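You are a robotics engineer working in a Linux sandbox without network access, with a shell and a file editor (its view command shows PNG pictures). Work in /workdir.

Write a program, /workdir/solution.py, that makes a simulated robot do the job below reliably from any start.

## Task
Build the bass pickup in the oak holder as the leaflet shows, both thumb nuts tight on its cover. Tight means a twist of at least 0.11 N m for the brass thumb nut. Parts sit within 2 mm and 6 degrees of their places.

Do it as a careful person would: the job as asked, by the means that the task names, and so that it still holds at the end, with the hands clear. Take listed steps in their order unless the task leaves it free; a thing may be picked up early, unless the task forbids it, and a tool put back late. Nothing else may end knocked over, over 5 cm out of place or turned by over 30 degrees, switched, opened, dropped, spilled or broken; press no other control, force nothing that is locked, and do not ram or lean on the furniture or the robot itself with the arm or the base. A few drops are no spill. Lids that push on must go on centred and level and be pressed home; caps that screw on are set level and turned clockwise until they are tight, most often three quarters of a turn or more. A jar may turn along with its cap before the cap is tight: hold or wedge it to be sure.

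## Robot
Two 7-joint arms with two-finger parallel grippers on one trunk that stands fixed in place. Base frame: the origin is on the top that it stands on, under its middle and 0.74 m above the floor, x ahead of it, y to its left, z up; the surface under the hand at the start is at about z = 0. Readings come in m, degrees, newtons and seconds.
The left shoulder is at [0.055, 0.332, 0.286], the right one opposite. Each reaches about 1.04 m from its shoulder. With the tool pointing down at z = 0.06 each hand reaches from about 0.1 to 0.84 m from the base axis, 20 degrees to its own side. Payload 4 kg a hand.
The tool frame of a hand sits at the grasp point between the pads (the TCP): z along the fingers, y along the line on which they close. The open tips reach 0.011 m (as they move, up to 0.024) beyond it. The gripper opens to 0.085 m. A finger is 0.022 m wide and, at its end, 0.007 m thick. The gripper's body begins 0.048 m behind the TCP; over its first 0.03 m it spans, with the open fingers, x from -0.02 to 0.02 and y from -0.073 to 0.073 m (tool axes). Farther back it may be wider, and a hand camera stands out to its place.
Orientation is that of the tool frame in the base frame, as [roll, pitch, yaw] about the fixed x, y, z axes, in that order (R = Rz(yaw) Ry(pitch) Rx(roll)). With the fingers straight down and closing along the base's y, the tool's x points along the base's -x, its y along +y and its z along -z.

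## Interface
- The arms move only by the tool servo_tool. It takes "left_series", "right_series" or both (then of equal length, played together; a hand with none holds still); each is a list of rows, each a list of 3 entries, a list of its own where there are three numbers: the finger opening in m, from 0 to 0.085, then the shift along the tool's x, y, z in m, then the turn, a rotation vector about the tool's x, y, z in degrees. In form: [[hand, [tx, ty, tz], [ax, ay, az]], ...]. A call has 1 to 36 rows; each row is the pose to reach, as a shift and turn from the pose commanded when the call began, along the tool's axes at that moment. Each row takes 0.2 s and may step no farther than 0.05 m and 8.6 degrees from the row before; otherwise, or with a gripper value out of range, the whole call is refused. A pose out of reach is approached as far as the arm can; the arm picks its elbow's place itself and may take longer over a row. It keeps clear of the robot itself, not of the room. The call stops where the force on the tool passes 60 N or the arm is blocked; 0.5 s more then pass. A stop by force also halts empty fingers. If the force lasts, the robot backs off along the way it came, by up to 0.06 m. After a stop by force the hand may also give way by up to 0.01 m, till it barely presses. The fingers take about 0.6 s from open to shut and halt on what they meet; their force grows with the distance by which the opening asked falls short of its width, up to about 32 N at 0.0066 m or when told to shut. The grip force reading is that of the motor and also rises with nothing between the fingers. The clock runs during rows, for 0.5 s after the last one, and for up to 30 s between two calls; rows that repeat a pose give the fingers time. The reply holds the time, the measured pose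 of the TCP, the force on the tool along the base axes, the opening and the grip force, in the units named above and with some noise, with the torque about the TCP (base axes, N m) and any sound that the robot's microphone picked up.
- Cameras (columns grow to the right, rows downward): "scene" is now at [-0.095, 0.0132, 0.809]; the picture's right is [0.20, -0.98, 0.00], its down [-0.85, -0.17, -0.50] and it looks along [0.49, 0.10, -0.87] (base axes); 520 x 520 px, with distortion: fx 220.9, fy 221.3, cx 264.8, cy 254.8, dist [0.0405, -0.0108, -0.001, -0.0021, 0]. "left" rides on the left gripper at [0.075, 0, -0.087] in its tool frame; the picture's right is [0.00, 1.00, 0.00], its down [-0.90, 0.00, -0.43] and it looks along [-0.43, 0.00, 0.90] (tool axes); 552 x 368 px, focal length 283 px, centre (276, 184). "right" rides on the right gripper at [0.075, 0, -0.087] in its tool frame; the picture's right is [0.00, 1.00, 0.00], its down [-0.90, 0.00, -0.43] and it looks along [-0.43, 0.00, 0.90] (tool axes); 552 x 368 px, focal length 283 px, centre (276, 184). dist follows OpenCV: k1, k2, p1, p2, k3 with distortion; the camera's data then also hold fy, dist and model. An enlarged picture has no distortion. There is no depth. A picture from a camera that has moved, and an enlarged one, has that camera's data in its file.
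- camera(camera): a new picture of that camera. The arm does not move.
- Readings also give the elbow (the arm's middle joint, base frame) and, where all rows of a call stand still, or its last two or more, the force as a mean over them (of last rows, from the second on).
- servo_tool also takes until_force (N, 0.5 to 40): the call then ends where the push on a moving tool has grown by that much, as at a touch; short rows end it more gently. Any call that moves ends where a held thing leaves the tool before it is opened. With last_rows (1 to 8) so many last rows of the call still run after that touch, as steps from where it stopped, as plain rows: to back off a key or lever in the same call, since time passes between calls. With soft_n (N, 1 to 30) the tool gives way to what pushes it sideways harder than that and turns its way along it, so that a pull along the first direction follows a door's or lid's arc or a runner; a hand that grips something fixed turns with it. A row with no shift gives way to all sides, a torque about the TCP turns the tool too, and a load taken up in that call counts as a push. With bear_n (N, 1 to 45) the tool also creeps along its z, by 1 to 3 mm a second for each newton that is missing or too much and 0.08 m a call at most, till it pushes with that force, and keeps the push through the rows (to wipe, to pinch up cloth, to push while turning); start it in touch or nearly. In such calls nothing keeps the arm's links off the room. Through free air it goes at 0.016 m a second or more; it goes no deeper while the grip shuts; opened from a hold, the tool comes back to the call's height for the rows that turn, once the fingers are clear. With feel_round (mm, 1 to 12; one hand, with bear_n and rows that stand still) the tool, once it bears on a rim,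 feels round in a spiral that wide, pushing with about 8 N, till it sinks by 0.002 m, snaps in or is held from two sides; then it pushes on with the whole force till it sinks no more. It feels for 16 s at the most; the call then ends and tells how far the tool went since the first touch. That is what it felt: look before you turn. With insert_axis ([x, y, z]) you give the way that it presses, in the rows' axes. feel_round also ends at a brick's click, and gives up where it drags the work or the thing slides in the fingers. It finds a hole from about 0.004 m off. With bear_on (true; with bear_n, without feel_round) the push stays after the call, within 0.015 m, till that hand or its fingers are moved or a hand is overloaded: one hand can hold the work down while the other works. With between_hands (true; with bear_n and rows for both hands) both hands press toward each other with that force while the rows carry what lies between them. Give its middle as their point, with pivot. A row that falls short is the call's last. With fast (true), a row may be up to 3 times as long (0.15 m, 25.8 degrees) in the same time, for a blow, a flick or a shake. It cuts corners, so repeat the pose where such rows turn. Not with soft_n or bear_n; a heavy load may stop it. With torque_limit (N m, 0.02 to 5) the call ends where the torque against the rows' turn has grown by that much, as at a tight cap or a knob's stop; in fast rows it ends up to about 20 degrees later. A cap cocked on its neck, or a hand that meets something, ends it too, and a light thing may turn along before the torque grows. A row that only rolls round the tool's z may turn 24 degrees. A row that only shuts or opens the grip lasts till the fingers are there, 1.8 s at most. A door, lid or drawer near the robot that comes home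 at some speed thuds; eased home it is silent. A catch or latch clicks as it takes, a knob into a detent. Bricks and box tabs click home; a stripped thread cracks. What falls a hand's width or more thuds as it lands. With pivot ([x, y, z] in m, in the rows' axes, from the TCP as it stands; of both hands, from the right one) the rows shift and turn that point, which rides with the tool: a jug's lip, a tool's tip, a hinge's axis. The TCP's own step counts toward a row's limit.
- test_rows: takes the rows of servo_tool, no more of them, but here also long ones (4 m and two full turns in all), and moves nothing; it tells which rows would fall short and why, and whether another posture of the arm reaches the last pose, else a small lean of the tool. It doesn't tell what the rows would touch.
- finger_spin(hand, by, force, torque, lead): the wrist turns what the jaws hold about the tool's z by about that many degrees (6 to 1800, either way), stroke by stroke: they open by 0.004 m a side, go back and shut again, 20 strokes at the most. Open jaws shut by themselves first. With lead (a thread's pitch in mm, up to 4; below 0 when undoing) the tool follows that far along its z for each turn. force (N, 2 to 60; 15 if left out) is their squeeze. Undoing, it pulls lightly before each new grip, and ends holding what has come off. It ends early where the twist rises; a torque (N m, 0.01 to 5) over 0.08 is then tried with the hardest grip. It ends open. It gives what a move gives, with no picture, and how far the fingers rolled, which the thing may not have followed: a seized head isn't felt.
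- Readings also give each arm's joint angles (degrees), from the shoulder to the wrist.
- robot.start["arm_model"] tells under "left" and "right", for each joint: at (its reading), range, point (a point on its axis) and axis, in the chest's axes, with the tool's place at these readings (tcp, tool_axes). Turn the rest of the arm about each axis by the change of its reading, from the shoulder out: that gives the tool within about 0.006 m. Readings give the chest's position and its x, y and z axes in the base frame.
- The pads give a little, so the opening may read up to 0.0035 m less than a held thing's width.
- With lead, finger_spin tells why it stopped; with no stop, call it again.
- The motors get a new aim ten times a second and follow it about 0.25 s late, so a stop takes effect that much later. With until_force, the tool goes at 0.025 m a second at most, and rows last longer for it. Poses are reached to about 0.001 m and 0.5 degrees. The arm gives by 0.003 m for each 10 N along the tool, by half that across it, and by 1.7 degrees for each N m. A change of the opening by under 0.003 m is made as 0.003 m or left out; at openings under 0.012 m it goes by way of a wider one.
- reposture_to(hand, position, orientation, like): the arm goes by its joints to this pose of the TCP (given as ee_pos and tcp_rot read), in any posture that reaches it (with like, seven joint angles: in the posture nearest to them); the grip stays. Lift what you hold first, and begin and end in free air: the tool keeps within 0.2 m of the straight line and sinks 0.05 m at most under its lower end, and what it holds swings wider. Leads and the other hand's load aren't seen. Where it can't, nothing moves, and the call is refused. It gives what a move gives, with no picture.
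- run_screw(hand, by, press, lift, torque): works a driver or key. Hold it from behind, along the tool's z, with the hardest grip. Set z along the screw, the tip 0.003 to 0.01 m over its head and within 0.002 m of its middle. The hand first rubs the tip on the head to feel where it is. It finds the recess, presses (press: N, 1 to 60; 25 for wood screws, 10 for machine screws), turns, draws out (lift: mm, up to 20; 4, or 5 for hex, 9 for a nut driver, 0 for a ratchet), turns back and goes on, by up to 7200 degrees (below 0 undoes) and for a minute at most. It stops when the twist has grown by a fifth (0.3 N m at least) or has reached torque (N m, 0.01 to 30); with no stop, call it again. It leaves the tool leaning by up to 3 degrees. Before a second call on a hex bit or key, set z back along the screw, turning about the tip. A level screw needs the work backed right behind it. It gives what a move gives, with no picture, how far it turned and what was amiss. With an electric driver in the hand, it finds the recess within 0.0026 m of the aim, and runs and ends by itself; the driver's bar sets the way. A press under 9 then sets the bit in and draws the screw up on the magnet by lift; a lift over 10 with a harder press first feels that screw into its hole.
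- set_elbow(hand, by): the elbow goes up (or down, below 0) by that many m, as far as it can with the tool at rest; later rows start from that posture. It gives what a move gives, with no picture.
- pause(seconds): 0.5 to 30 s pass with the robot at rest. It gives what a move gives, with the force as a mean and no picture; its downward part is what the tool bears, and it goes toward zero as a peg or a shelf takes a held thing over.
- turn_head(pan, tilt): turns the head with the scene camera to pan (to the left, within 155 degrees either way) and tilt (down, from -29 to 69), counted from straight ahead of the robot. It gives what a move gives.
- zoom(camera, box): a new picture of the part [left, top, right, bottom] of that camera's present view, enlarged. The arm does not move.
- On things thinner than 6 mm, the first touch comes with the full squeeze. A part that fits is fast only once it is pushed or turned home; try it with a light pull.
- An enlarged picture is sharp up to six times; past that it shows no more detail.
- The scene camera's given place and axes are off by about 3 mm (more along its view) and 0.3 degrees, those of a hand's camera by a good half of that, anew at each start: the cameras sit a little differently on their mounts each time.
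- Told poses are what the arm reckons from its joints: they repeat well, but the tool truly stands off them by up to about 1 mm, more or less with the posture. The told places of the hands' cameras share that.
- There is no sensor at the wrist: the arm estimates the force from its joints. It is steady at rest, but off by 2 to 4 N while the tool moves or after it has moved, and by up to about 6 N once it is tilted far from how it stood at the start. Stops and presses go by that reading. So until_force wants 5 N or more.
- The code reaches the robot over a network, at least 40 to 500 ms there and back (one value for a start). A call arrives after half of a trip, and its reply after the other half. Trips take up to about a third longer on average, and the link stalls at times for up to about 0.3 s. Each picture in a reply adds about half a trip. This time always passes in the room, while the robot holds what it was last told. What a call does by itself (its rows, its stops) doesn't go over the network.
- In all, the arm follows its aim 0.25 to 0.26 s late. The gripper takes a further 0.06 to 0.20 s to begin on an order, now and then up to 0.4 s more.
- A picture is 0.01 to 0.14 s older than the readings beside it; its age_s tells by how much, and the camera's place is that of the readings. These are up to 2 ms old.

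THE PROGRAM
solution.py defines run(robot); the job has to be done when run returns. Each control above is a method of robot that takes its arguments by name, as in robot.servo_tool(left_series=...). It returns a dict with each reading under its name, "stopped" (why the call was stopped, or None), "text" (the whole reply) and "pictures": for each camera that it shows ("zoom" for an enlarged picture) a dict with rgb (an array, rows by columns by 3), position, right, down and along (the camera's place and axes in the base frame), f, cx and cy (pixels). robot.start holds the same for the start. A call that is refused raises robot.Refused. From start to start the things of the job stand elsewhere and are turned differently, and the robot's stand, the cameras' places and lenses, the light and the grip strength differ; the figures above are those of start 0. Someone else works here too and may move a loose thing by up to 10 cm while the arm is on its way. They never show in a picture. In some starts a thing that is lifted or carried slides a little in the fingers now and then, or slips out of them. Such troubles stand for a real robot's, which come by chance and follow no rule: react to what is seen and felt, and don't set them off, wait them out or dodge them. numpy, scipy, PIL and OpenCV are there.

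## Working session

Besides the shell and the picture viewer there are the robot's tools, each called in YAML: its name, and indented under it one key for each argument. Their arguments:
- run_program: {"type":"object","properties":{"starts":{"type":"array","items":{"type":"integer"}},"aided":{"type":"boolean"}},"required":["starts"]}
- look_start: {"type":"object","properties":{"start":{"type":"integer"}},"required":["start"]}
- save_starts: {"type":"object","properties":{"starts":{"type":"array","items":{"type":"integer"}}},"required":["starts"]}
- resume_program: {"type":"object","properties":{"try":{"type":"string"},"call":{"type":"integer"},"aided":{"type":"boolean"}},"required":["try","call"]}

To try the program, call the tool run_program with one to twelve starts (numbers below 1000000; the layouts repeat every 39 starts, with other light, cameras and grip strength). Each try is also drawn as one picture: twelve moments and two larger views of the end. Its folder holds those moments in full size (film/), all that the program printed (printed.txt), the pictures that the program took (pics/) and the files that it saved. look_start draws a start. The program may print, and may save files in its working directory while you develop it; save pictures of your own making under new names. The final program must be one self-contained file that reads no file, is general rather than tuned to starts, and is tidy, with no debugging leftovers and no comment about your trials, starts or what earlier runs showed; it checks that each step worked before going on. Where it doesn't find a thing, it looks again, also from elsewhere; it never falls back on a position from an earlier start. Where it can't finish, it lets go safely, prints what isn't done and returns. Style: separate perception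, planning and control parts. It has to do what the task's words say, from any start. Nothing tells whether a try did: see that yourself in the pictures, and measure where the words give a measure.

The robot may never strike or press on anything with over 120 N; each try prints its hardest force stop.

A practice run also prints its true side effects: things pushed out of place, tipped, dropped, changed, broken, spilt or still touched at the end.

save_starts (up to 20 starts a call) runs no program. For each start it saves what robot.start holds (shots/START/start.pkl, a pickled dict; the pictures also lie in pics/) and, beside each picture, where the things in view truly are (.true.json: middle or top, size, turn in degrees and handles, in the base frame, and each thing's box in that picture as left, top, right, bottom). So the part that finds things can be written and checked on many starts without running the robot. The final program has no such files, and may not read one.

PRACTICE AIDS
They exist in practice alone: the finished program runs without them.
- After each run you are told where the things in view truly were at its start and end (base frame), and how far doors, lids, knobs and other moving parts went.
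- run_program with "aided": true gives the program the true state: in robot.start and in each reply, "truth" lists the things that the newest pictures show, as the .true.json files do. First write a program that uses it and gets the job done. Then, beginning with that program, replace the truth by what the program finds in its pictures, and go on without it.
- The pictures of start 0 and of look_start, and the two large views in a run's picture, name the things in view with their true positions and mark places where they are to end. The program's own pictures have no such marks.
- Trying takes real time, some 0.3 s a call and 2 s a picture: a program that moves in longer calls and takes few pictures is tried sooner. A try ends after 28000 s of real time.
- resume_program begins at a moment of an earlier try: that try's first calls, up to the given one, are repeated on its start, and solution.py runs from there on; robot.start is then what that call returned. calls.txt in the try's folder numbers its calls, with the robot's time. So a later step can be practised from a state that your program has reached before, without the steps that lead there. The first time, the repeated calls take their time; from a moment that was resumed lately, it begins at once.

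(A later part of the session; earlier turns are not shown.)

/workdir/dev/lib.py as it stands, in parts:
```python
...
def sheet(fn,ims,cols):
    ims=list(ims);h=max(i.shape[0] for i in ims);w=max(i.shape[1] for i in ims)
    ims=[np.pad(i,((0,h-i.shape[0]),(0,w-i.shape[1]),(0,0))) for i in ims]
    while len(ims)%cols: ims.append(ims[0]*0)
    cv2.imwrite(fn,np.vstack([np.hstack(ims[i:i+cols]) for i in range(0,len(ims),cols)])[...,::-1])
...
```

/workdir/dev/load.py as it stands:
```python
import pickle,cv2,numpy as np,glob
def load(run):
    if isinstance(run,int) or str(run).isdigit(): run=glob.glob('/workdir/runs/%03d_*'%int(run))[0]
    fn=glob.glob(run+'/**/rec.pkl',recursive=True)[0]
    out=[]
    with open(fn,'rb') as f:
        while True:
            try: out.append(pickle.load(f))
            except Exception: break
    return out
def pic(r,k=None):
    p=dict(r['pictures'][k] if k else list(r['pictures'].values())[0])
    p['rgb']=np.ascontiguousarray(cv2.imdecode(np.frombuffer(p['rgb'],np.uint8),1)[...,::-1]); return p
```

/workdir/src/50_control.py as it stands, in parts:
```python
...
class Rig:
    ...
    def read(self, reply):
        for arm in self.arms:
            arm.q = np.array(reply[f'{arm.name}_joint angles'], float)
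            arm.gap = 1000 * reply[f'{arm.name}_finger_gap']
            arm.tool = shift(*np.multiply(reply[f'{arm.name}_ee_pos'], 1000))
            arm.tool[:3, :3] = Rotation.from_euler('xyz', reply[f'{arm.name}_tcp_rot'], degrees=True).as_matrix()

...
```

```bash
cd /workdir; cat src/40* src/41*
```

```text
# ======================================================================================
# Planning: kinematics, clearance and routes
# ======================================================================================


class Kinematics:
    """One arm, described standing straight up with all joints at zero."""

    def __init__(self, model, chest):
        self.limits = np.array(model['range'], float)
        self.points = apply(chest, np.multiply(model['point'], 1000))
        self.axes = unit(np.array(model['axis'])) @ chest[:3, :3].T
        tool = shift(*np.multiply(model['tcp'], 1000))
        tool[:3, :3] = Rotation.from_matrix(np.transpose(model['tool_axes'])).as_matrix()
        links = self.links(-np.array(model['at']))
        self.points, self.axes = self.joints(links)
        self.tool = links[-1] @ chest @ tool
        self.shoulder = np.r_[self.points[0, :2], self.points[1, 2]]

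    def links(self, q):
        """How each link is moved from the upright arm, for joint angles (..., 7)."""
        angle = np.radians(q)[..., None, None]
        cross = np.cross(np.eye(3), self.axes[:, None])
        spin = np.eye(3) + np.sin(angle) * cross + (1 - np.cos(angle)) * (cross @ cross)
        links = np.zeros(np.shape(q) + (4, 4))
        links[..., :3, :3] = spin
        links[..., :3, 3] = self.points - (spin @ self.points[..., None])[..., 0]
        links[..., 3, 3] = 1
        for i in range(1, 7):
            links[..., i, :, :] = links[..., i - 1, :, :] @ links[..., i, :, :]
        return links

    def joints(self, links):
        spin = links[..., :3, :3]
        return (spin @ self.points[..., None])[..., 0] + links[..., :3, 3], (spin @ self.axes[..., None])[..., 0]

    def forward(self, q):
        return self.links(q)[..., -1, :, :] @ self.tool

    def slack(self, q):
        """Degrees left to the nearest joint limit or to a stretched elbow."""
        low = self.limits[:, 0] + [0, 0, 0, 15, 0, 0, 0]
        return np.minimum(q - low, self.limits[:, 1] - q).min(-1)

    def converge(self, q, target, rounds=3):
        """The postures nearest to q (n, 7) with the tool at the target, and which of them got there."""
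        for left in range(rounds, -1, -1):
            links = self.links(q)
            tool = links[:, -1] @ self.tool
            twist = Rotation.from_matrix(target[..., :3, :3] @ tool[:, :3, :3].swapaxes(1, 2)).as_rotvec()
            error = np.c_[target[..., :3, 3] - tool[:, :3, 3], 300 * twist]
            if not left:
                return q, norm(error) < 0.5
            points, axes = self.joints(links)
            jacobian = np.concatenate([np.cross(axes, tool[:, None, :3, 3] - points), 300 * axes], 2)
            gram = jacobian.swapaxes(1, 2) @ jacobian + 4 * np.eye(6)
            q = q + np.degrees(jacobian @ np.linalg.solve(gram, error[..., None]))[..., 0]

    def postures(self, target):
        """Postures that reach the target, with the elbow at steps round its circle."""
        upper, fore = np.diff(self.points[[1, 3, 5], 2])
        span = target[:3, 3] - (self.tool[2, 3] - self.points[5, 2]) * target[:3, 2] - self.shoulder
        length = norm(span)
        if not 220 < length < upper + fore - 5:
            return np.zeros((0, 7))
        along = (upper ** 2 - fore ** 2 + length ** 2) / (2 * length)
        side = unit(np.cross([0, 0, 1], span))
        swivel = np.radians(np.arange(-60, 61, 10))[:, None]
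        elbow = along * span / length + np.sqrt(upper ** 2 - along ** 2) * (
            np.cos(swivel) * np.cross(span / length, side) + np.sin(swivel) * side)
        first, second = unit(elbow), unit(span - elbow)
        hinge = unit(np.cross(first, second))
        bend = np.degrees(np.arccos((first * second).sum(1)))

        def frames(axis):
            return np.stack([np.cross(hinge, axis), hinge, axis], 2)

        def both_ways(m):
            angles = np.degrees([np.arctan2(m[:, 1, 2], m[:, 0, 2]), np.arccos(m[:, 2, 2].clip(-1, 1)),
                                 np.arctan2(m[:, 2, 1], -m[:, 2, 0])]).T
            return angles, angles * [1, -1, 1] + [180, 0, 180]

        wrist = frames(second).swapaxes(1, 2) @ target[:3, :3] @ self.tool[:3, :3].T
        q = np.vstack([np.c_[a, bend, b] for a in both_ways(frames(first)) for b in both_ways(wrist)])
        q = wrap(q * np.sign(self.axes.sum(1)))
        q = q[self.slack(q) > 0]
        if not len(q):
            return q
        q, reached = self.converge(q, target)
        return q[reached & (self.slack(q) > JOINT_SLACK)]


JOINT_SLACK = 3.0
REST = np.array([0.0, -20, 0, 62, 0, 30, 0])
LEVERS = np.array([800, 900, 550, 600, 320, 330, 110]) * np.pi / 180  # sweep of the arm per degree of a joint

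# Balls that wrap the arm: joints before it, height above the shoulder, offset outward, radius.
ARM_BALLS = np.array([
    (0, -255, 0, 50), (0, -205, 0, 50), (0, -155, 0, 50), (1, -110, 0, 52), (1, -60, -12, 56), (1, 0, -28, 55),
    (2, 0, 32, 55), (2, 60, 24, 54), (2, 120, 12, 52), (2, 180, 10, 52), (3, 240, 10, 54), (3, 300, 12, 54),
    (3, 360, 24, 54), (3, 421, 32, 55), (4, 421, -24, 55), (4, 480, -14, 52), (4, 540, 0, 44), (4, 590, 0, 42),
    (4, 640, 0, 42), (5, 690, 12, 42), (5, 735, 16, 44), (6, 735, -16, 44), (6, 780, -12, 42), (6, 830, 0, 40)])


class Arm:
    """What the planner knows of an arm: its shape, its posture and what it holds."""

    def __init__(self, name, model, chest):
        self.name = name
        self.kinematics = Kinematics(model, chest)
        self.side = np.sign(self.kinematics.shoulder[1])
        self.q = np.array(model['at'], float)
        self.tool = self.aim = self.kinematics.forward(self.q)
        self.gap = self.asked_gap = WIDE_OPEN
        self.held = None  # a thing, with its pose in the tool frame
        self.camera = CAMERA_MOUNT

    def balls(self, q, hand):
        """Centres (..., n, 3) and radii of the arm's balls, followed by those of the hand."""
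        links = self.kinematics.links(q)
        frames = np.concatenate([np.broadcast_to(np.eye(4), links[..., :1, :, :].shape), links], -3)
        frames = frames[..., ARM_BALLS[:, 0], :3, :]
        upright = self.kinematics.shoulder + np.c_[0 * ARM_BALLS[:, 1], self.side * ARM_BALLS[:, 2], ARM_BALLS[:, 1]]
        arm = (frames[..., :3] @ upright[..., None])[..., 0] + frames[..., 3]
        tool = links[..., -1, :, :] @ self.kinematics.tool
        placed = hand[:, :3] @ tool[..., :3, :3].swapaxes(-1, -2) + tool[..., None, :3, 3]
        return np.concatenate([arm, placed], -2), np.r_[ARM_BALLS[:, 3], hand[:, 3]]


class Space:
    """The room in which one arm, with given balls at its hand, can move while the other stands still."""

    def __init__(self, arm, hand, solids, other, other_q):
        self.arm, self.hand, self.solids = arm, hand, solids
        self.kinematics = arm.kinematics
        centres, radii = other.balls(other_q, hand_balls(WIDE_OPEN))
        self.other = centres[radii > 12], radii[radii > 12]
        self.moving = np.r_[ARM_BALLS[:, 0] > 1, np.ones(len(hand), bool)]
        self.outer = np.r_[ARM_BALLS[:, 1] > 600, np.ones(len(hand), bool)]
        self.inner = np.r_[ARM_BALLS[:, 1] < 200, np.zeros(len(hand), bool)]

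    def clearance(self, q):
        return self.gaps(q).min(1)

    def gaps(self, q):
        """For postures (n, 7): the room beyond the safety margins to each solid, to the arm itself,
        to the other arm and to the edge of the elbow-up postures, which are those that the robot keeps to."""
        centres, radii = self.arm.balls(q, self.hand)
        centres = centres.astype('f4')
        padded = radii * 1.15

        def between(chosen, others, other_radii):
            a = centres[:, chosen]
            squares = (a ** 2).sum(-1)[..., None] + (others ** 2).sum(-1)[..., None, :] - 2 * a @ others.swapaxes(-1, -2)
            return (np.sqrt(np.maximum(squares, 0)) - padded[chosen, None] - other_radii).min((1, 2))

        room = (distances(centres[:, self.moving], self.solids) - padded[self.moving, None]).min(1)
        own = between(self.outer, centres[:, self.inner], radii[self.inner] + 8)
        other = between(self.moving & (radii > 6), self.other[0].astype('f4'), self.other[1] + 15)
        shoulder, elbow, wrist = (centres[:, np.flatnonzero(ARM_BALLS[:, 1] == z)].mean(1) for z in (0, 421, 735))
        line = unit(wrist - shoulder)
        outward = unit(np.cross(line, np.cross(elbow - shoulder, line)))
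        upward = outward[:, 2] / np.hypot(line[:, 0], line[:, 1])
        return np.c_[room, own, other, 400 * (upward - np.cos(np.radians(62))), elbow[:, 0] + 130]

    def descents(self, q, start, end):
        """Follows the straight line from start to end from the postures q, as the servo would.
        Gives the postures at the end and the least clearance and joint slack on the way."""
        steps = int(norm(end[:3, 3] - start[:3, 3]) // 30) + 1
        room, slack = self.clearance(q), self.kinematics.slack(q)
        for share in np.arange(1, steps + 1) / steps:
            q, reached = self.kinematics.converge(q, between_poses(start, end, share), 2)
            room = np.where(reached, np.minimum(room, self.clearance(q)), -np.inf)
            slack = np.minimum(slack, self.kinematics.slack(q))
        return q, room, slack

    def free(self, a, b, least):
        shares = np.linspace(0, 1, int(abs(b - a) @ LEVERS / 18) + 2)[:, None]
        return all((self.gaps(a + part * (b - a)) >= least).all() for part in (shares[::6], shares))

    def level_route(self, a, b, least, depth=3):
        """A direct route, propped up by postures at the height of its ends wherever it would sag."""
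        if self.free(a, b, least):
            return [b]
        if not depth:
            return None
        start, middle, end = self.kinematics.forward(np.array([a, (a + b) / 2, b]))
        prop = raised(middle, max(0, (start[2, 3] + end[2, 3]) / 2 - middle[2, 3]) + 12)
        (q,), (reached,) = self.kinematics.converge((a + b)[None] / 2, prop, 5)
        if not reached or self.kinematics.slack(q) < JOINT_SLACK or (self.gaps(q[None]) < least).any():
            return None
        first = self.level_route(a, q, least, depth - 1)
        second = first and self.level_route(q, b, least, depth - 1)
        return second and first + second

    def searched_route(self, a, b, least):
        """A route found by growing random trees from both ends, then shortened."""
        random = np.random.default_rng(0)
        low, high = self.kinematics.limits.T + np.array([[20], [-8]])
        trees = [([a], [-1]), ([b], [-1])]

        def grow(tree, goal, steps):
            nodes, parents = tree
            at = int(norm((np.array(nodes) - goal) * LEVERS).argmin())
            for _ in range(steps):
                way = goal - nodes[at]
                share = min(1.0, 250 / max(norm(way * LEVERS), 1e-6))
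                if not self.free(nodes[at], nodes[at] + share * way, least):
                    break
                nodes.append(nodes[at] + share * way)
                parents.append(at)
                at = len(nodes) - 1
                if share == 1:
                    return at, True
            return at, False

        def branch(tree, at):
            return [] if at < 0 else branch(tree, tree[1][at]) + [tree[0][at]]

        for attempt in range(1500):
            one, other = trees[attempt % 2], trees[1 - attempt % 2]
            goal = random.normal(a + random.random() * (b - a), random.uniform(15, 70)).clip(low, high)
            tip, _ = grow(one, goal, 3)
            meeting, met = grow(other, one[0][tip], 30)
            if met:
                path = branch(one, tip) + branch(other, meeting)[-2::-1]
                return self.shortened(path[::-1] if attempt % 2 else path, least, random)[1:]
        return None

    def shortened(self, path, least, random):
        for _ in range(60):
            if len(path) < 3:
                break
            i, j = np.sort(random.choice(len(path) - 1, 2, replace=False))
            a, b = (path[k] + random.random() * (path[k + 1] - path[k]) for k in (i, j))
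            if self.free(a, b, least):
                path = path[:i + 1] + [a, b] + path[j + 1:]
        kept = [0]
        while kept[-1] < len(path) - 1:
            kept.append(next(j for j in range(len(path) - 1, kept[-1], -1)
                             if j == kept[-1] + 1 or self.free(path[kept[-1]], path[j], least)))
        return [path[i] for i in kept]

    def hops(self, a, b):
        """Splits a move until the tool stays near a straight line, so that the robot takes it as it is."""
        places = self.kinematics.forward(np.linspace(a, b, 13))[:, :3, 3]
        bulge = norm(places - np.linspace(places[0], places[-1], 13)).max()
        if bulge < 130 and places[:, 2].min() > places[[0, -1], 2].min() - 30 and abs(b - a).max() < 170:
            return [b]
        return self.hops(a, (a + b) / 2) + self.hops((a + b) / 2, b)

    def route(self, a, b):
        """Postures that lead from a to b in joint-straight hops, or None."""
        least = np.minimum(0, self.gaps(np.array([a, b])).min(0) - 0.5)
        path = self.level_route(a, b, least) or self.searched_route(a, b, least)
        return path and [q for start, end in zip([a] + path, path) for q in self.hops(start, end)]
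# ======================================================================================
# Planning: grasps, places and viewpoints
# ======================================================================================

DOWN = turn(x=180)
CLUTTER_TOP = 60.0  # nothing in the work area is taller than this
HOVER = 72.0  # the height of the lowest point of the hand and its load between moves
GRIP_HEIGHT = {PLATE: 0.6, MAGNET: 3.0, COIL: 7.5, POLE: 11.0, COVER: 9.0, NUT: 4.0}  # fingertips over the underside
RELEASE = 4.0  # how much wider than a part the fingers open to let it go


@dataclass
class Move:
    """A tool pose to which an arm comes straight down, from the posture q, with its fingers so far apart."""
    tool: np.ndarray
    gap: float
    cost: float
    held: Thing = None  # the part in the tool frame, when the fingers are shut
    arm: Arm = None
    q: np.ndarray = None


def wrapped(gap, held=None):
    """The balls round the hand and what it holds."""
    if held is None:
        return hand_balls(gap)
    corners = held.corners()
    return np.vstack([hand_balls(gap), np.c_[np.vstack([corners, (corners[:4] + corners[4:]) / 2]), np.zeros(12)]])


def lowest(tool, balls):
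    return (apply(tool, balls[:, :3])[:, 2] - balls[:, 3]).min()


def hand_room(tools, gap, solids, heights=(0, 6, 14, 26, 44)):
    """The least distance between the hand and the solids on the way down to each of the tool poses."""
    balls, tools = hand_balls(gap), np.array(tools)
    near = np.flatnonzero(distances(tools[:, :3, 3], solids).min(0) < 230)
    if not len(near):
        return np.full(len(tools), 99.0)
    centres = balls[:, :3] @ tools[:, :3, :3].swapaxes(1, 2) + tools[:, None, :3, 3]
    return np.min([(distances(centres + [0, 0, height], [solids[i] for i in near]).min(2) - 1.1 * balls[:, 3]).min(1)
                   for height in heights], 0)


def spins(shape):
    return range(0, 360, 15 if shape.round else 180)


def grasp_poses(thing):
    """Tool poses that take the thing across its width, each with a cost and the thing as it is then held."""
    shape = thing.shape
    lying = thing.pose[2, 2] < 0.8 and shape.round
    level_spin = np.degrees(np.arctan2(thing.pose[2, 1], thing.pose[2, 0]))
    for spin in (level_spin, level_spin + 180) if lying else spins(shape):
        frame = thing.pose @ turn(z=spin)
        level = turn(z=heading(frame @ turn(z=90)) - 90)
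        for tilt in (-55, -45, -35, 0, 35, 45, 55) if lying else (0, -10, 10, -20, 20, -30, 30, -42, 42):
            sine, cosine = np.sin(np.radians(abs(tilt))), np.cos(np.radians(tilt))
            if lying:  # a corner of the pad goes to the end that will be the top
                offsets, height = [np.sign(tilt) * (11 * cosine - shape.height / 2)], 0.7 + 11 * sine - shape.width / 2
                cost = abs(tilt - 45) / 12 if tilt else 15
            else:
                offsets = [0] if shape.round else about(0.38 * min(shape.length, 104), 8)
                height = max(GRIP_HEIGHT[shape], 0.6 + 11 * sine) - shape.height / 2
                cost = abs(tilt) / 5
            for offset in offsets:
                tip = thing.middle + offset * (level if lying else frame)[:3, 0] + [0, 0, height]
                tool = shift(*tip) @ level @ DOWN @ turn(y=tilt) @ shift(z=-finger_reach(shape.width))
                held = Thing(shape, inverse(tool) @ frame)
                if held.pose[2, 2] > 0:
                    held.pose = held.pose @ shift(z=shape.height) @ turn(y=180)
                yield tool, cost + (0 if lying else abs(offset) / 8), held


class Planner:
    def __init__(self, arms):
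        self.arms = arms
        self.bench = None

    def other(self, arm):
        return self.arms[1 - self.arms.index(arm)]

    def fixtures(self, arm):
        if self.bench:
            return self.bench.fixtures
        centres, radii = arm.balls(arm.q, hand_balls(arm.gap))  # the bench has not been seen yet
        left = max(440, (centres[:, 1] + radii).max() + 10)
        return HEAD_POST + ROOM + [layer(100), block((-FAR, FAR), (left, FAR), (-FAR, FAR))] + [
            block((x, FAR), (-FAR, FAR), (-FAR, top)) for x, top in ((130, 210), (470, 290), (640, FAR))]

    def route(self, arm, q):
        other = self.other(arm)
        solids = self.fixtures(arm) + [layer(CLUTTER_TOP)]
        return Space(arm, wrapped(arm.gap, arm.held), solids, other, other.q).route(arm.q, q)

    def solved(self, arm, move, carried=None, hover=HOVER):
        """The move with the posture that suits it best, or None. The other arm is taken to be at rest."""
        balls = wrapped(carried.shape.width if carried else WIDE_OPEN, carried)
        above = raised(move.tool, max(0, hover - lowest(move.tool, wrapped(min(move.gap, 30), carried or move.held))))
        q = arm.kinematics.postures(above)
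        if len(q):
            solids = self.bench.fixtures + [layer(CLUTTER_TOP - 8)]
            q = q[Space(arm, balls, solids, self.other(arm), REST).clearance(q) > 0]
        if not len(q):
            return None
        balls = hand_balls(move.gap)
        space = Space(arm, balls[balls[:, 3] > 12], self.bench.fixtures + [layer(0)], self.other(arm), REST)
        _, room, slack = space.descents(q, above, move.tool)
        cost = (norm(q - arm.q) / 90 + np.maximum(0, 25 - room) / 5 + np.maximum(0, 20 - slack) / 5
                + np.maximum(0, 10 - abs(q[:, [1, 5]])).sum(1) / 8)
        cost[(room < 0) | (slack < JOINT_SLACK)] = np.inf
        best = cost.argmin()
        return Move(move.tool, move.gap, move.cost + cost[best], move.held, arm, q[best]) if cost[best] < np.inf else None

    def best(self, arm, moves, carrying=False, wanted=4, hover=HOVER):
        """The cheapest of the first few moves that the arm can make."""
        moves = sorted(moves, key=lambda move: move.cost + angle_between(arm.tool, move.tool) / 90)
        possible = filter(None, (self.solved(arm, move, move.held if carrying else None, hover) for move in moves))
        return min(itertools.islice(possible, wanted), key=lambda move: move.cost, default=None)

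    def grasps(self, thing):
        """The grasps of a loose thing that leave room for the hand."""
        tools, costs, helds = zip(*grasp_poses(thing))
        others = solids_of(other for other in self.bench.things if other is not thing) + self.bench.fixtures
        shut = hand_room(tools, thing.shape.width, others, [0])
        gaps = thing.shape.width + np.array([16, 9, 5])
        rooms = np.array([np.minimum(shut, hand_room(tools, gap, others + thing.solids)) for gap in gaps])
        penalties = np.where(rooms > 0.3, np.maximum(0, 4 - rooms) * 1.5 + [[0], [1], [3]], np.inf)
        return [Move(tool, gaps[k], cost + penalty, held)
                for tool, cost, held, k, penalty in zip(tools, costs, helds, penalties.argmin(0), penalties.min(0))
                if penalty < np.inf]

    def release_height(self, tool, seat):
        """How far above this tool pose the fingers have to stay to be clear of the pickup."""
        heights = np.arange(0, 16, 0.5)
        solids = solids_of(self.bench.built)
        room = hand_room([raised(tool, height) for height in heights], seat.shape.width + 1, solids, [0])
        return heights[room < -0.5].max(initial=-0.5) + 0.5

    def placings(self, held, seat):
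        """The moves that bring a part, as it is held, to its seat."""
        lean = np.degrees(np.arccos(np.clip(-held.pose[2, 2], -1, 1)))
        if lean > (4 if seat.shape is NUT else 22):
            return []
        tools = [self.bench.target(seat) @ turn(z=spin) @ inverse(held.pose) for spin in range(0, 360, 180)]
        others = solids_of(self.bench.loose + [self.bench.pole_block])
        return [Move(tool, seat.shape.width + RELEASE, lean / 5, held) for tool in tools
                if self.release_height(tool, seat) <= seat.drop + (seat.entry if seat.shape is NUT else 0)
                and hand_room([tool], seat.shape.width + RELEASE, others)[0] > 0]

    def fetching(self, things, seat, arms):
        """The thing to take next and its grasp: if possible, one with which it can go straight to its seat."""
        grasps = [(thing, self.grasps(thing)) for thing in things if not self.burden(thing)]
        grasps.sort(key=lambda pair: min((move.cost for move in pair[1]), default=0) // 2 * 1000 + apart(pair[0].pose, self.bench.frame))
        for direct in (True, False) if seat else (False,):
            for arm in arms:
                suits = {}
                for thing, moves in grasps:
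                    for move in moves if direct else ():
                        key = move.held.pose.round().tobytes()
                        if key not in suits and move.cost < 9:
                            suits[key] = bool(self.best(arm, self.placings(move.held, seat), True, 1))
                    chosen = self.best(arm, [move for move in moves if not direct or suits.get(move.held.pose.round().tobytes())])
                    if chosen:
                        return thing, chosen
        return None, None

    def burden(self, thing):
        """The loose things that rest on this one."""
        return [other for other in self.bench.loose if other is not thing and other.corners()[:, 2].min() > thing.pose[2, 3] + 2.5
                and distances(other.middle * [1, 1, 0] + [0, 0, thing.pose[2, 3] + 2], thing.solids).min() < 1]

    def neighbours(self, thing):
        """The loose things that may be in the way of taking this one, nearest first."""
        gaps = {other: distances(other.corners(), thing.solids).min() for other in self.bench.loose if other is not thing}
        return self.burden(thing) or sorted((other for other in gaps if gaps[other] < 35), key=gaps.get)

    def setting_down(self, arm):
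        """A move that leaves the held part, upright if it can be, where either hand takes it with ease."""
        bench, held = self.bench, arm.held
        spots = bench.cells[bench.doubt < 0.3] * [1, 1, 0]
        room = distances(spots + [0, 0, 2], solids_of(bench.things)).min(1) - held.shape.length / 2
        open_air = distances(spots + [0, 0, 50], bench.fixtures).min(1)
        spans = np.array([norm(spots[:, :2] - a.kinematics.shoulder[:2]) for a in self.arms])
        builders = [[265 < norm(bench.frame[:2, 3] - a.kinematics.shoulder[:2]) < 650] for a in self.arms]
        handy = (builders & (spans > 280) & (spans < 660)).any(0)
        costs = (norm(spots - arm.tool[:3, 3]) / 150 + np.maximum(0, 30 - room) / 4 + np.maximum(0, 130 - open_air) / 12
                 + 20 * ~handy + np.maximum(0, abs(spans[self.arms.index(arm)] - 480) - 170) / 25)
        costs[(room < 4) | (open_air < held.shape.length / 2 + 15)] = np.inf
        for attitude in attitudes(held.shape):
            for k in np.argsort(costs)[:min(12, np.isfinite(costs).sum())]:
                tools = [shift(*spots[k]) @ turn(z=spin) @ attitude @ inverse(held.pose) for spin in range(0, 360, 30)]
                tools = [raised(tool, max(0, 0.3 - lowest(tool, hand_balls(held.shape.width)))) for tool in tools if tool[2, 2] < -0.5]
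                rooms = hand_room(tools, held.shape.width + 12, solids_of(bench.things)) if tools else []
                chosen = self.best(arm, [Move(tool, held.shape.width + 12, 0, held) for tool, room in zip(tools, rooms) if room > 3], True)
                if chosen:
                    return chosen
        return None

    def viewpoint(self, point, distance, arms):
        """A move that puts a hand's camera at a distance from a point on the bench, with a clear line of sight."""
        for arm in arms:
            cameras = [(shift(*point) @ turn(z=azimuth) @ DOWN @ turn(y=slant) @ turn(z=90) @ shift(z=-distance), abs(slant + 15) / 12)
                       for azimuth in range(0, 360, 30) for slant in (-15, 10, -38, 35)]
            moves = [Move(camera @ turn(x=-8) @ inverse(CAMERA_MOUNT), WIDE_OPEN, cost) for camera, cost in cameras
                     if distances(np.linspace(camera[:3, 3], point, 12)[:-1], self.bench.fixtures).min() > 5]
            chosen = self.best(arm, moves, hover=0)
            if chosen:
                return chosen
        return None
```

```bash
cd /workdir; cat src/50*; cat dev/build.sh dev/lib.py dev/rec.py dev/exp.py
```

```text
# ======================================================================================
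# Control: the calls to the robot
# ======================================================================================

TOUCH = 7.0  # newtons at which a guarded move ends


class Setback(Exception):
    """A step did not work out; the message tells which."""


class Rig:
    def __init__(self, robot):
        self.robot, start = robot, robot.start
        chest = shift(*np.multiply(start['chest position'], 1000))
        chest[:3, :3] = np.transpose(start['chest axes'])
        self.arms = [Arm(name, start['arm_model'][name], chest) for name in ('right', 'left')]
        self.lenses = start['pictures']
        self.read(start)
        for arm in self.arms:
            arm.aim = arm.tool

    def read(self, reply):
        for arm in self.arms:
            arm.q = np.array(reply[f'{arm.name}_joint angles'], float)
            arm.gap = 1000 * reply[f'{arm.name}_finger_gap']
            arm.tool = shift(*np.multiply(reply[f'{arm.name}_ee_pos'], 1000))
            arm.tool[:3, :3] = Rotation.from_euler('xyz', reply[f'{arm.name}_tcp_rot'], degrees=True).as_matrix()

    def call(self, control, **arguments):
        try:
            return getattr(self.robot, control)(**arguments)
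        except self.robot.Refused as refusal:
            raise Setback(f'{control} was refused: {refusal}') from None

    def act(self, arm, goal, control, **arguments):
        """Makes a call that moves an arm toward a goal, and keeps track of the pose that it is told to hold."""
        reply = self.call(control, **arguments)
        self.read(reply)
        arrived = goal is not None and not reply['stopped'] and norm(arm.tool[:3, 3] - goal[:3, 3]) < 4
        arm.aim = goal if arrived else arm.tool
        return reply

    def hop(self, arm, q):
        goal = arm.kinematics.forward(q)
        angles = Rotation.from_matrix(goal[:3, :3]).as_euler('xyz', degrees=True)
        reply = self.act(arm, goal, 'reposture_to', hand=arm.name, position=(goal[:3, 3] / 1000).tolist(),
                         orientation=angles.tolist(), like=q.tolist())
        if reply['stopped']:
            raise Setback(f'the {arm.name} arm was stopped: {reply["stopped"]}')

    def move(self, arm, goal, stride=15.0, wait=0, **options):
        """Moves the tool along a straight line; tells whether it was stopped on the way."""
        way = inverse(arm.aim) @ goal
        offset, twist = way[:3, 3], rotation_vector(way)
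        count = int(min(36 - wait, max(norm(offset) / stride, norm(twist) / 6) + 1))
        rows = [[arm.asked_gap / 1000, (share * offset / 1000).tolist(), (share * twist).tolist()]
                for share in np.arange(1, count + 1) / count]
        options[f'{arm.name}_series'] = rows + rows[-1:] * wait
        return bool(self.act(arm, goal, 'servo_tool', **options)['stopped'])

    def lower(self, arm, goal, force=TOUCH, stride=4.0):
        """Moves until the goal or a touch; gives the height above the goal at which the tool ends."""
        self.move(arm, goal, stride, until_force=force)
        return arm.tool[2, 3] - goal[2, 3]

    @staticmethod
    def trimmed(arm, goal):
        """The goal, offset by the level distance by which the tool now lags behind its aim."""
        return shift(*(arm.aim - arm.tool)[:2, 3].clip(-1.5, 1.5)) @ goal

    def set_fingers(self, arm, gap):
        arm.asked_gap = float(min(gap, WIDE_OPEN))
        self.move(arm, arm.aim, wait=1)

    def spin(self, arm, angle, torque, lead):
        """Screws in what the fingers hold; tells whether the twist reached the torque."""
        reply = self.act(arm, None, 'finger_spin', hand=arm.name, by=angle, force=15, torque=torque, lead=lead)
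        arm.asked_gap = min(arm.gap, WIDE_OPEN)
        return 'torque asked' in reply['text']

    def zoom(self, camera, pose, points):
        """An enlarged picture that takes in the points."""
        lens = self.lenses[camera]
        size = np.array(lens['rgb'].shape[1::-1], float)
        local = apply(inverse(pose), points)
        uv = ([lens['cx'], lens['cy']] + lens['f'] * local[:, :2] / np.maximum(local[:, 2:], 1)).clip(0, size)
        half = size / 2 * np.clip((np.ptp(uv, axis=0) / size).max() + 0.02, 1 / 6, 1)
        centre = ((uv.min(0) + uv.max(0)) / 2).clip(half, size - half)
        return self.call('zoom', camera=camera, box=np.r_[centre - half, centre + half].tolist())['pictures']['zoom']

    def overlook(self, points):
        """A view of the points from the head."""
        picture = self.zoom('scene', camera_pose(self.lenses['scene']), points)
        return self.masked(View(picture, camera_pose(picture)))

    def look(self, arm, points):
        """A view of the points from a hand; the place of its camera also gives that of the tool."""
        picture = self.zoom(arm.name, arm.tool @ arm.camera, points)
        arm.tool = camera_pose(picture) @ inverse(CAMERA_MOUNT)
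        return self.masked(View(picture, arm.tool @ arm.camera))

    def finger_view(self, arm):
        """A view of the hand's own fingers, in the tool frame."""
        points = np.vstack([pad.corners() for pad in finger_pads(arm.gap + 16)])
        return View(self.zoom(arm.name, CAMERA_MOUNT, points), CAMERA_MOUNT)

    def masked(self, view):
        for arm in self.arms:
            hand = hand_balls(arm.gap)
            centres, radii = arm.balls(arm.q, hand)
            centres[-len(hand):] = apply(arm.tool, hand[:, :3])
            view.mask_balls(centres, radii)
            if norm(arm.tool[:3, 3] - view.eye) < 150:
                view.usable &= view.beside([pad.moved(arm.tool) for pad in finger_pads(arm.gap)])
        return view


#!/bin/bash
# build.sh [final | dev | exp]
cd /workdir
case "$1" in
 final) cat src/*.py > solution.py;;
 exp) cat src/[1-5]*.py dev/exp.py dev/rec.py > solution.py;;
 *) cat src/*.py dev/trace.py dev/rec.py > solution.py;;
esac
python3 -m py_compile solution.py && wc -l solution.py
import glob as _g,sys,pickle,time
sys.path.insert(0,'/workdir/dev')
from load import *
for _f in sorted(_g.glob('/workdir/src/*.py')): exec(compile(open(_f).read(),_f,'exec'))
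np.set_printoptions(precision=1,suppress=True,linewidth=170)
def arms(st):
    chest=shift(*np.multiply(st['chest position'],1000)); chest[:3,:3]=np.array(st['chest axes']).T
    return {h:Arm(h,st['arm_model'][h],chest) for h in('left','right')}
def tp(r,h):
    T=shift(*np.multiply(r[h+'_ee_pos'],1000));T[:3,:3]=Rotation.from_euler('xyz',r[h+'_tcp_rot'],degrees=True).as_matrix();return T
def draw(view,things,blockers=(),gain=.75,k=1,mask=True):
    im=np.clip((view.rgb/255.)**gain*255,0,255).astype('u1').copy()
    if mask: im[view.usable==0]=(im[view.usable==0]*[.75,.75,1]).astype('u1')
    im=cv2.resize(im,None,fx=k,fy=k,interpolation=cv2.INTER_CUBIC)
    for t in things:
        e=view.edges(t.shape,t.pose,blockers)
        for u in view.project(apply(t.pose,e[:,0]))*k:
            if abs(u).max()<5000: cv2.circle(im,tuple(((u-.5)*16).astype(int).tolist()),12,(0,255,0),-1,cv2.LINE_AA,4)
        u=view.project(t.middle)*k
        if abs(u).max()<5000: cv2.putText(im,'%s %.2f'%(t.shape.name[-5:],t.support),(int(u[0])+8,int(u[1])-8),0,.4,(255,255,0),1)
    return im
def sheet(fn,ims,cols):
    ims=list(ims);h=max(i.shape[0] for i in ims);w=max(i.shape[1] for i in ims)
    ims=[np.pad(i,((0,h-i.shape[0]),(0,w-i.shape[1]),(0,0))) for i in ims]
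    while len(ims)%cols: ims.append(ims[0]*0)
    cv2.imwrite(fn,np.vstack([np.hstack(ims[i:i+cols]) for i in range(0,len(ims),cols)])[...,::-1])
def tw(P): return np.r_[P[:3,3],rotation_vector(P)]


# ---- development recorder (not part of the final program) ----
import pickle as _pk, time as _tm, traceback as _tb
import cv2 as _cv
class _Rec:
    def __init__(s, robot):
        s._r = robot; s.start = robot.start; s.Refused = robot.Refused; s.n = 0
        s.f = open('rec.pkl', 'wb'); s.t0 = _tm.time(); s._put('start', {}, robot.start)
    def _put(s, name, kw, r):
        r = dict(r); pics = {}
        for k, p in r.get('pictures', {}).items():
            p = dict(p); p['rgb'] = _cv.imencode('.jpg', p['rgb'][..., ::-1], [1, 97, _cv.IMWRITE_JPEG_SAMPLING_FACTOR, _cv.IMWRITE_JPEG_SAMPLING_FACTOR_444])[1].tobytes(); pics[k] = p
        r['pictures'] = pics
        _pk.dump((s.n, name, kw, r, _tm.time() - s.t0), s.f); s.f.flush()
    def note(s, name, **kw):
        _pk.dump((s.n, 'note:' + name, kw, {'pictures': {}}, _tm.time() - s.t0), s.f); s.f.flush()
    def __getattr__(s, name):
        fn = getattr(s._r, name)
        def call(**kw):
            try:
                r = fn(**kw)
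            except s.Refused as e:
                s.note('refused', call=name, why=str(e)); raise
            s.n += 1; s._put(name, kw, r)
            return r
        return call
_run = run
def run(robot):
    global REC
    REC = _Rec(robot)
    try:
        _run(REC)
    except Exception:
        print(_tb.format_exc())
    print('real time', round(_tm.time() - REC.t0), 'cpu', round(_tm.process_time()))
def run(robot):
    rig=Rig(robot);pl=Planner(rig.arms)
    for arm in rig.arms[::-1]:
        for q in pl.route(arm,REST): rig.hop(arm,q)
    for arm in rig.arms:
        for g in (85,40,15):
            if g<85: rig.set_fingers(arm,g)
            v=rig.finger_view(arm);c,s=locate_camera(v,arm.gap);print(arm.name,round(arm.gap,1),(c[:3,3]-CAMERA_MOUNT[:3,3]).round(1),round(s,2),end='; ')
    v=rig.overlook(grid((150,470),(-100,750)))
    h=find(v,HOLDER,lambda p:p[:,0]<500);print([(t.pose[:3,3].round(),round(heading(t.pose),1),round(t.support,2)) for t in h])
    b=Bench(h[0]);pl.bench=b
    rig.overlook(b.leaflet.corners(40)*[1,1,1]);rig.overlook(b.built[0].corners(30))
    for x in(-200,0,200):
        for y in(-240,0,240): rig.overlook(apply(b.axes,grid((x-135,x+135),(y-150,y+150),(0,20))))
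    for arm in rig.arms: rig.set_fingers(arm,85)
    for pt,d in((b.frame[:3,3],260),(np.array([90.,-40,40]),350)):
        m=pl.viewpoint(pt,d,rig.arms[:1] if b.frame[1,3]<300 else rig.arms[1:])
        if not m: print('no view');continue
        for q in pl.route(m.arm,m.q): rig.hop(m.arm,q)
        rig.look(m.arm,pt+grid((-110,110),(-110,110)))
```

```bash
cd /workdir; cat dev/load.py; cat dev/t_survey.py; cat dev/meas.py | head -80; ls runs/013_start0 runs/013_start0/pics | head -60
```

```text
import pickle,cv2,numpy as np,glob
def load(run):
    if isinstance(run,int) or str(run).isdigit(): run=glob.glob('/workdir/runs/%03d_*'%int(run))[0]
    fn=glob.glob(run+'/**/rec.pkl',recursive=True)[0]
    out=[]
    with open(fn,'rb') as f:
        while True:
            try: out.append(pickle.load(f))
            except Exception: break
    return out
def pic(r,k=None):
    p=dict(r['pictures'][k] if k else list(r['pictures'].values())[0])
    p['rgb']=np.ascontiguousarray(cv2.imdecode(np.frombuffer(p['rgb'],np.uint8),1)[...,::-1]); return p
exec(open('/workdir/dev/lib.py').read())
import sys,glob
NAMES={'pickup base plate':PLATE,'bar magnet':MAGNET,'wound coil':COIL,'steel pole':POLE,'pickup cover':COVER,'brass thumb nut':NUT}
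def truth(L):
    T={}
    for n,name,kw,rep,t in L:
        for th in rep.get('truth',[]) or []:
            if th['name'] in NAMES: T[(th['name'],tuple(np.round(th['centre'],3)))]=th
    out=[]
    for th in T.values():
        c=np.array(th['centre'])*1000
        if not any(s is NAMES[th['name']] and norm(c-d)<4 for s,d,_ in out): out.append((NAMES[th['name']],c,th))
    return out
def one(run,show):
    L=load(run);A=arms(L[0][3]);P=[]
    for n,name,kw,r,t in L:
        if 'left_ee_pos' in r:
            for h in A: A[h].q=np.array(r[h+'_joint angles'])
        if name=='note:holder':H=kw
        if name=='zoom':P.append(pic(r))
    def mk(p):
        v=View(p,camera_pose(p))
        for a in A.values(): v.mask_balls(*a.balls(a.q,hand_balls(85)))
        return v
    t0=time.time();V=[mk(p) for p in P]
    h=max((settle(v,Thing(HOLDER,shift(H['x'],H['y'])@turn(z=90)),20) for v in V),key=lambda t:t.support)
    pb=max((settle(v,Thing(POLE_BLOCK,shift(h.pose[0,3]-75,h.pose[1,3]+215)@turn(z=90)),10) for v in V),key=lambda t:t.support)
    hx,hy=h.pose[:2,3]
    leaf=Thing(LEAFLET,shift(hx+187,hy)@turn(z=90))
    def on(p): return (p[:,0]>0)&(p[:,0]<hx+330)&(p[:,1]<hy+358)&(p[:,1]>hy-375)&(np.hypot(p[:,0],p[:,1])>65)
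    G=grid(np.arange(0,700,4),np.arange(-400,1000,4));G=G[on(G)]
    found=[];ims=[];LOG.clear()
    for v in V:
        v.mask_solids(leaf.solids+[block((-50,90),(-30,30),(0,60))]);v.mask_solids(h.solids);f=[]
        for s in KIT: f+=find(v,s,on,[x for t in f+[h,pb] for x in t.solids])
        found+=f;ims.append(draw(v,f+[h,pb]))
    T=truth(L);off=np.median([t.middle-c for t in found for s,c,_ in T if s is t.shape and norm(t.middle-c)<25],0)
    def true(t): return any(s is t.shape and norm(t.middle-off-c)<7 for s,c,_ in T)
    print(run[5:],'t %.1f'%(time.time()-t0),'holder %.2f block %.2f'%(h.support,pb.support),'off',off)
    print('  best:',' '.join('%s%d%s'%(s.name[:1],100*max([t.support for n,sc,t in LOG if t.shape is s and norm(t.middle-off-c)<7]+[0]),'L'*sum(t.pose[2,2]<.5 for t in found if t.shape is s and norm(t.middle-off-c)<7)+'T'*(th['tilt']>20)) for s,c,th in sorted(T,key=lambda a:a[0].name)))
    print('  false:',[(t.shape.name[-4:],round(float(t.support),2),(t.middle-[hx,hy,0]).round().tolist()) for n,sc,t in LOG if not true(t) and t.support>0.35])
    if show:
        for im,v in zip(ims,V):
            for s,c,th in T:
                if not any(t.shape is s and norm(t.middle-off-c)<7 for t in found): cv2.circle(im,tuple(v.project(c+off).astype(int).tolist()),22,(255,0,0),1)
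        ALL.extend(ims[i] for i in(5,3,1))
ALL=[]
for r in (sorted(glob.glob('runs/01[12]_*')) if len(sys.argv)<2 else [glob.glob('runs/01[12]_start'+a)[0] for a in sys.argv[1:]]): one(r,len(sys.argv)>1)
if ALL: sheet('pics/s0.png',ALL,3)
import sys; sys.path.insert(0,'/workdir/dev')
from load import *
from scipy.spatial.transform import Rotation as Rot
from scipy.optimize import least_squares
from scipy import ndimage as ndi
def rz(a): a=np.radians(a); return np.array([[np.cos(a),-np.sin(a),0],[np.sin(a),np.cos(a),0],[0,0,1]])
class V:
    def __init__(s,p):
        s.p=p; s.im=cv2.GaussianBlur(np.sqrt(p['rgb'].astype('f4')+4),(0,0),0.8); s.A=np.array([p['right'],p['down'],p['along']]).T; s.A=Rot.from_matrix(s.A).as_matrix(); s.c=np.array(p['position'])
    def proj(s,P,cal):
        A=s.A@Rot.from_rotvec(cal[3:],degrees=True).as_matrix(); c=s.c+s.A@cal[:3]/1000
        q=(P-c)@A; return np.stack([s.p['cx']+s.p['f']*q[...,0]/q[...,2],s.p['cy']+s.p['f']*q[...,1]/q[...,2]],-1)
    def ortho(s,cal,c,yaw,z,L,W,res=0.2):
        a=np.arange(-L/2,L/2,res)+res/2;b=-(np.arange(-W/2,W/2,res)+res/2);A,B=np.meshgrid(a,b)
        P=(np.stack([A,B,A*0+z],-1)@rz(yaw).T+[c[0],c[1],0])/1000; uv=s.proj(P,cal).astype('f4')-.5
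        return cv2.remap(s.p['rgb'],uv[...,0],uv[...,1],1)
def seg(a,b,n=12):
    a,b=np.array(a,float),np.array(b,float);t=(np.arange(n)+.5)/n; d=(b-a)/np.linalg.norm(b-a)
    return np.c_[a+t[:,None]*(b-a),np.tile(d,(n,1))]
def circ(x,y,z,r,n=16,a0=0,a1=360):
    t=np.radians(a0+(a1-a0)*(np.arange(n)+.5)/n); return np.c_[x+r*np.cos(t),y+r*np.sin(t),t*0+z,-np.sin(t),np.cos(t),t*0]
def fit(groups,par,free,radii=(2.5,1.2,.6,.4,.4),draw=None):
    # groups: list of (views, modelfn(par)->Nx6 in world mm)
    calk=['cx','cy','cz','ax','ay','az']
    def cal(p): return np.array([p[k] for k in calk])
    for rad in radii:
        obs=[]
        for gi,(views,fn) in enumerate(groups):
            M=fn(par)
            for v in views:
                uv=v.proj(M[:,:3]/1000,cal(par)); t=v.proj((M[:,:3]+M[:,3:]*.1)/1000,cal(par))-uv
                t/=np.linalg.norm(t,axis=1)[:,None]; n=np.c_[t[:,1],-t[:,0]]
                sc=v.p['f']/np.linalg.norm(M[:,:3]/1000-v.c,axis=1).mean()/1000; R=max(2.5,rad*sc); d=np.arange(-R-1,R+1.01,.5)
                S=uv[:,None]+d[None,:,None]*n[:,None]-.5
                pr=sum(cv2.remap(v.im,(S[...,0]+k*t[:,:1]).astype('f4'),(S[...,1]+k*t[:,1:]).astype('f4'),1) for k in(-2,0,2))/3
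                g=np.linalg.norm(pr[:,2:]-pr[:,:-2],axis=2); d=d[1:-1]; i=g[:,1:-1].argmax(1)+1; j=np.arange(len(i))
                a,b,c=g[j,i-1],g[j,i],g[j,i+1]; off=d[i]+.25*(a-c)/np.minimum(a-2*b+c,-1e-6)
                ok=(b>0.2)&(b>=a)&(b>=c)&(uv[:,0]>R+3)&(uv[:,0]<549-R)&(uv[:,1]>R+3)&(uv[:,1]<365-R)
                obs.append((gi,v,ok,uv+off[:,None]*n,n,sc))
        def res(x):
            p=dict(par);p.update(zip(free,x)); Ms=[fn(p) for _,fn in groups]
            return np.concatenate([(((v.proj(Ms[gi][:,:3]/1000,cal(p))-e)*n).sum(1)/sc)[ok] for gi,v,ok,e,n,sc in obs])
        r=least_squares(res,[par[k] for k in free],loss='cauchy',f_scale=rad/4,max_nfev=25); par.update(zip(free,r.x))
    print({k:round(float(par[k]),2) for k in free},'med',np.median(abs(r.fun)).round(3),len(r.fun))
    if draw:
        ims=[]
        for gi,v,ok,e,n,sc in obs:
            im=np.clip((v.p['rgb']/255.)**.7*255,0,255).astype('u1')
            for u in v.proj(groups[gi][1](par)[:,:3]/1000,cal(par)):
                if abs(u).max()<2000: cv2.circle(im,tuple(((u-.5)*16).astype(int).tolist()),16,(0,255,0),-1,cv2.LINE_AA,4)
            ims.append(im)
        while len(ims)%3: ims.append(ims[0]*0)
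        cv2.imwrite(draw,np.vstack([np.hstack(ims[i:i+3]) for i in range(0,len(ims),3)])[...,::-1])
    return par
def place(M,x,y,a): R=rz(a); return np.c_[M[:,:3]@R.T+[x,y,0],M[:,3:]@R.T]
def views(run):
    out={};key=None
    for n,name,kw,r,t in load(run):
        if name=='note:view': key=tuple(kw['c'][:2])
        if name=='zoom' and key: out.setdefault(key,[]).append(V(pic(r)))
    return out
runs/013_start0:
calls.txt
film
film.png
pics
printed.txt
rec.pkl
solution.py

runs/013_start0/pics:
000_left.json
000_left.png
000_right.json
000_right.png
000_scene.json
000_scene.png
007_zoom.json
007_zoom.png
009_zoom.json
009_zoom.png
011_zoom.json
011_zoom.png
012_zoom.json
012_zoom.png
015_zoom.json
015_zoom.png
017_zoom.json
017_zoom.png
018_zoom.json
018_zoom.png
019_zoom.json
019_zoom.png
020_zoom.json
020_zoom.png
021_zoom.json
021_zoom.png
022_zoom.json
022_zoom.png
023_zoom.json
023_zoom.png
024_zoom.json
024_zoom.png
026_zoom.json
026_zoom.png
027_zoom.json
027_zoom.png
028_zoom.json
028_zoom.png
029_zoom.json
029_zoom.png
030_zoom.json
030_zoom.png
036_zoom.json
036_zoom.png
039_zoom.json
039_zoom.png
```

View /workdir/start0/pics/000_scene.png

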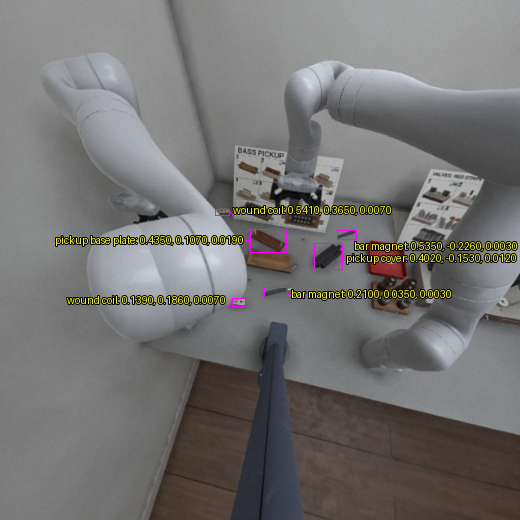

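```bash
cd /workdir; cat > /tmp/a.py <<'E'
exec(open('/workdir/dev/lib.py').read())
ims=[]
for s in (0,6):
    L=load(f'runs/013_start{s}');Z=[pic(r) for n,name,kw,r,t in L if name=='zoom']
    for p in Z[:3]: ims.append(np.clip((p['rgb']/255.)**.55*255,0,255).astype('u1')); print(p['f'],p['cx'],p['cy'],p['rgb'].shape)
sheet('pics/s0.png',ims,3)
E
python3 /tmp/a.py
```

```text
382.2 276.0 119.7 (368, 552, 3)
679.8 276.0 -11.7 (368, 552, 3)
930.6 276.0 -63.1 (368, 552, 3)
382.2 276.0 119.7 (368, 552, 3)
670.3 276.0 -9.9 (368, 552, 3)
930.6 276.0 -63.1 (368, 552, 3)
```

View /workdir/pics/s0.png

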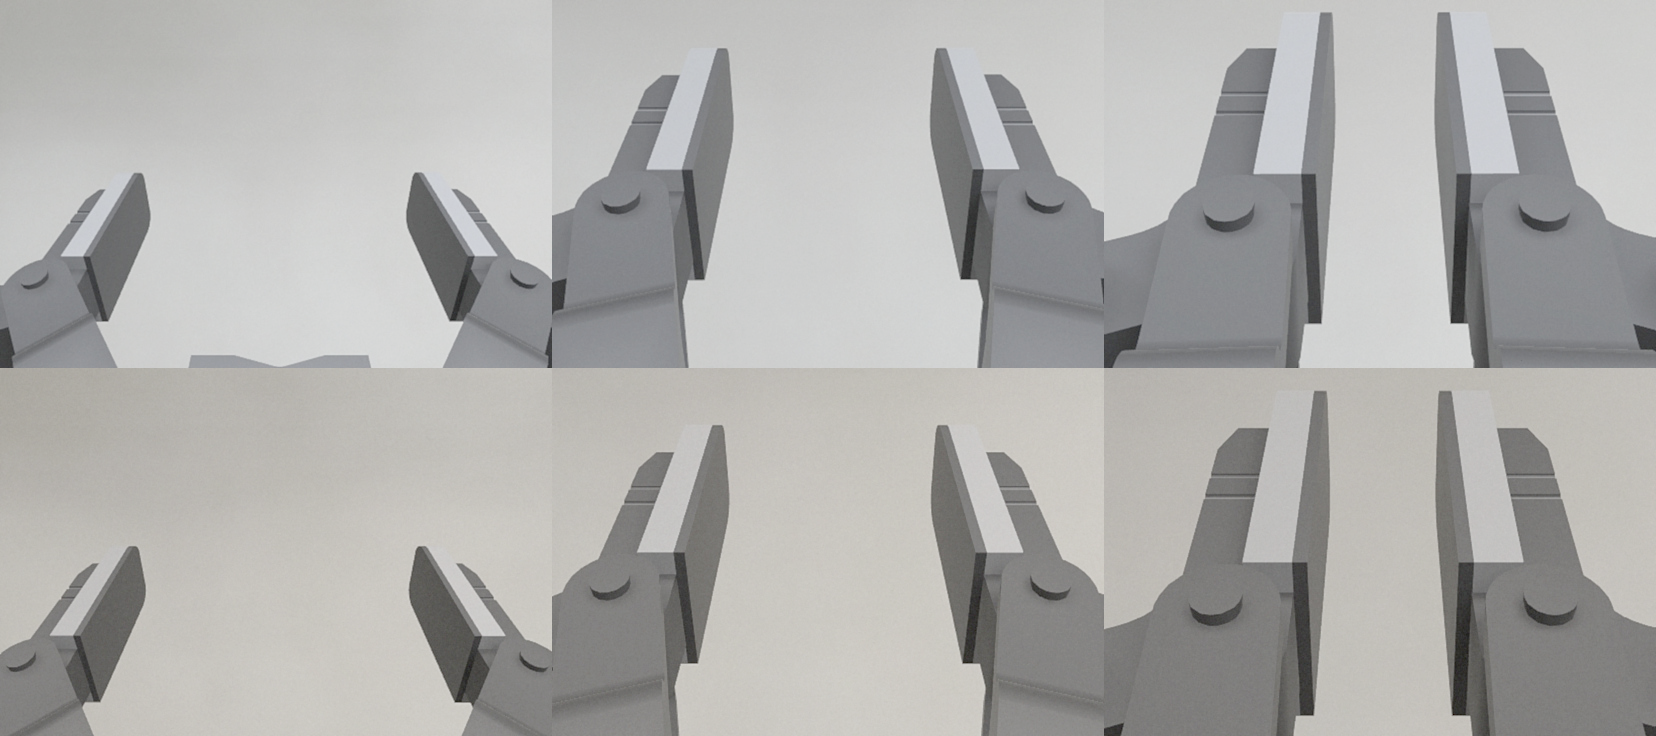

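```bash
cd /workdir; cat > /tmp/a.py <<'E'
exec(open('/workdir/dev/lib.py').read())
from scipy.optimize import least_squares
np.set_printoptions(precision=2)
L=load(6);key=None;G={}
for n,name,kw,r,t in L:
    if name=='note:view': key=tuple(kw['c'][:2])
    if name=='zoom' and key: G.setdefault(key,[]).append(pic(r))
for k,v in G.items(): print(k,len(v),[ (np.array(p['position'])*1000).round().tolist() for p in v][:5])
T={}
for n,name,kw,r,t in L:
    for th in r.get('truth',[]) or []: T[(th['name'],tuple(np.round(th['centre'],3)))]=th
for k,th in T.items(): print(k,{a:b for a,b in th.items() if a in('turn','yaw','size','tilt')})
E
python3 /tmp/a.py | head -50
```

```text
(0.33, 0.08) 5 [[275.0, 80.0, 196.0], [293.0, 145.0, 197.0], [368.0, 145.0, 197.0], [385.0, 80.0, 197.0], [368.0, 14.0, 197.0]]
(0.435, 0.107) 15 [[478.0, 91.0, 177.0], [478.0, 91.0, 177.0], [478.0, 91.0, 177.0], [461.0, 177.0, 177.0], [461.0, 177.0, 177.0]]
(0.402, -0.153) 4 [[359.0, -117.0, 206.0], [470.0, -73.0, 207.0], [412.0, -142.0, 207.0], [459.0, -201.0, 207.0]]
(0.243, -0.182) 3 [[318.0, -182.0, 157.0], [243.0, -76.0, 156.0], [218.0, -182.0, 157.0]]
(0.215, 0.025) 3 [[182.0, 92.0, 156.0], [300.0, 67.0, 157.0], [229.0, 32.0, 157.0]]
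(0.224, 0.171) 3 [[316.0, 224.0, 157.0], [224.0, 276.0, 157.0], [203.0, 183.0, 157.0]]
(0.259, 0.29) 2 [[219.0, 269.0, 168.0], [179.0, 171.0, 168.0]]
(0.139, 0.186) 4 [[180.0, 105.0, 143.0], [215.0, 70.0, 143.0], [321.0, 97.0, 143.0], [264.0, 40.0, 143.0]]
```

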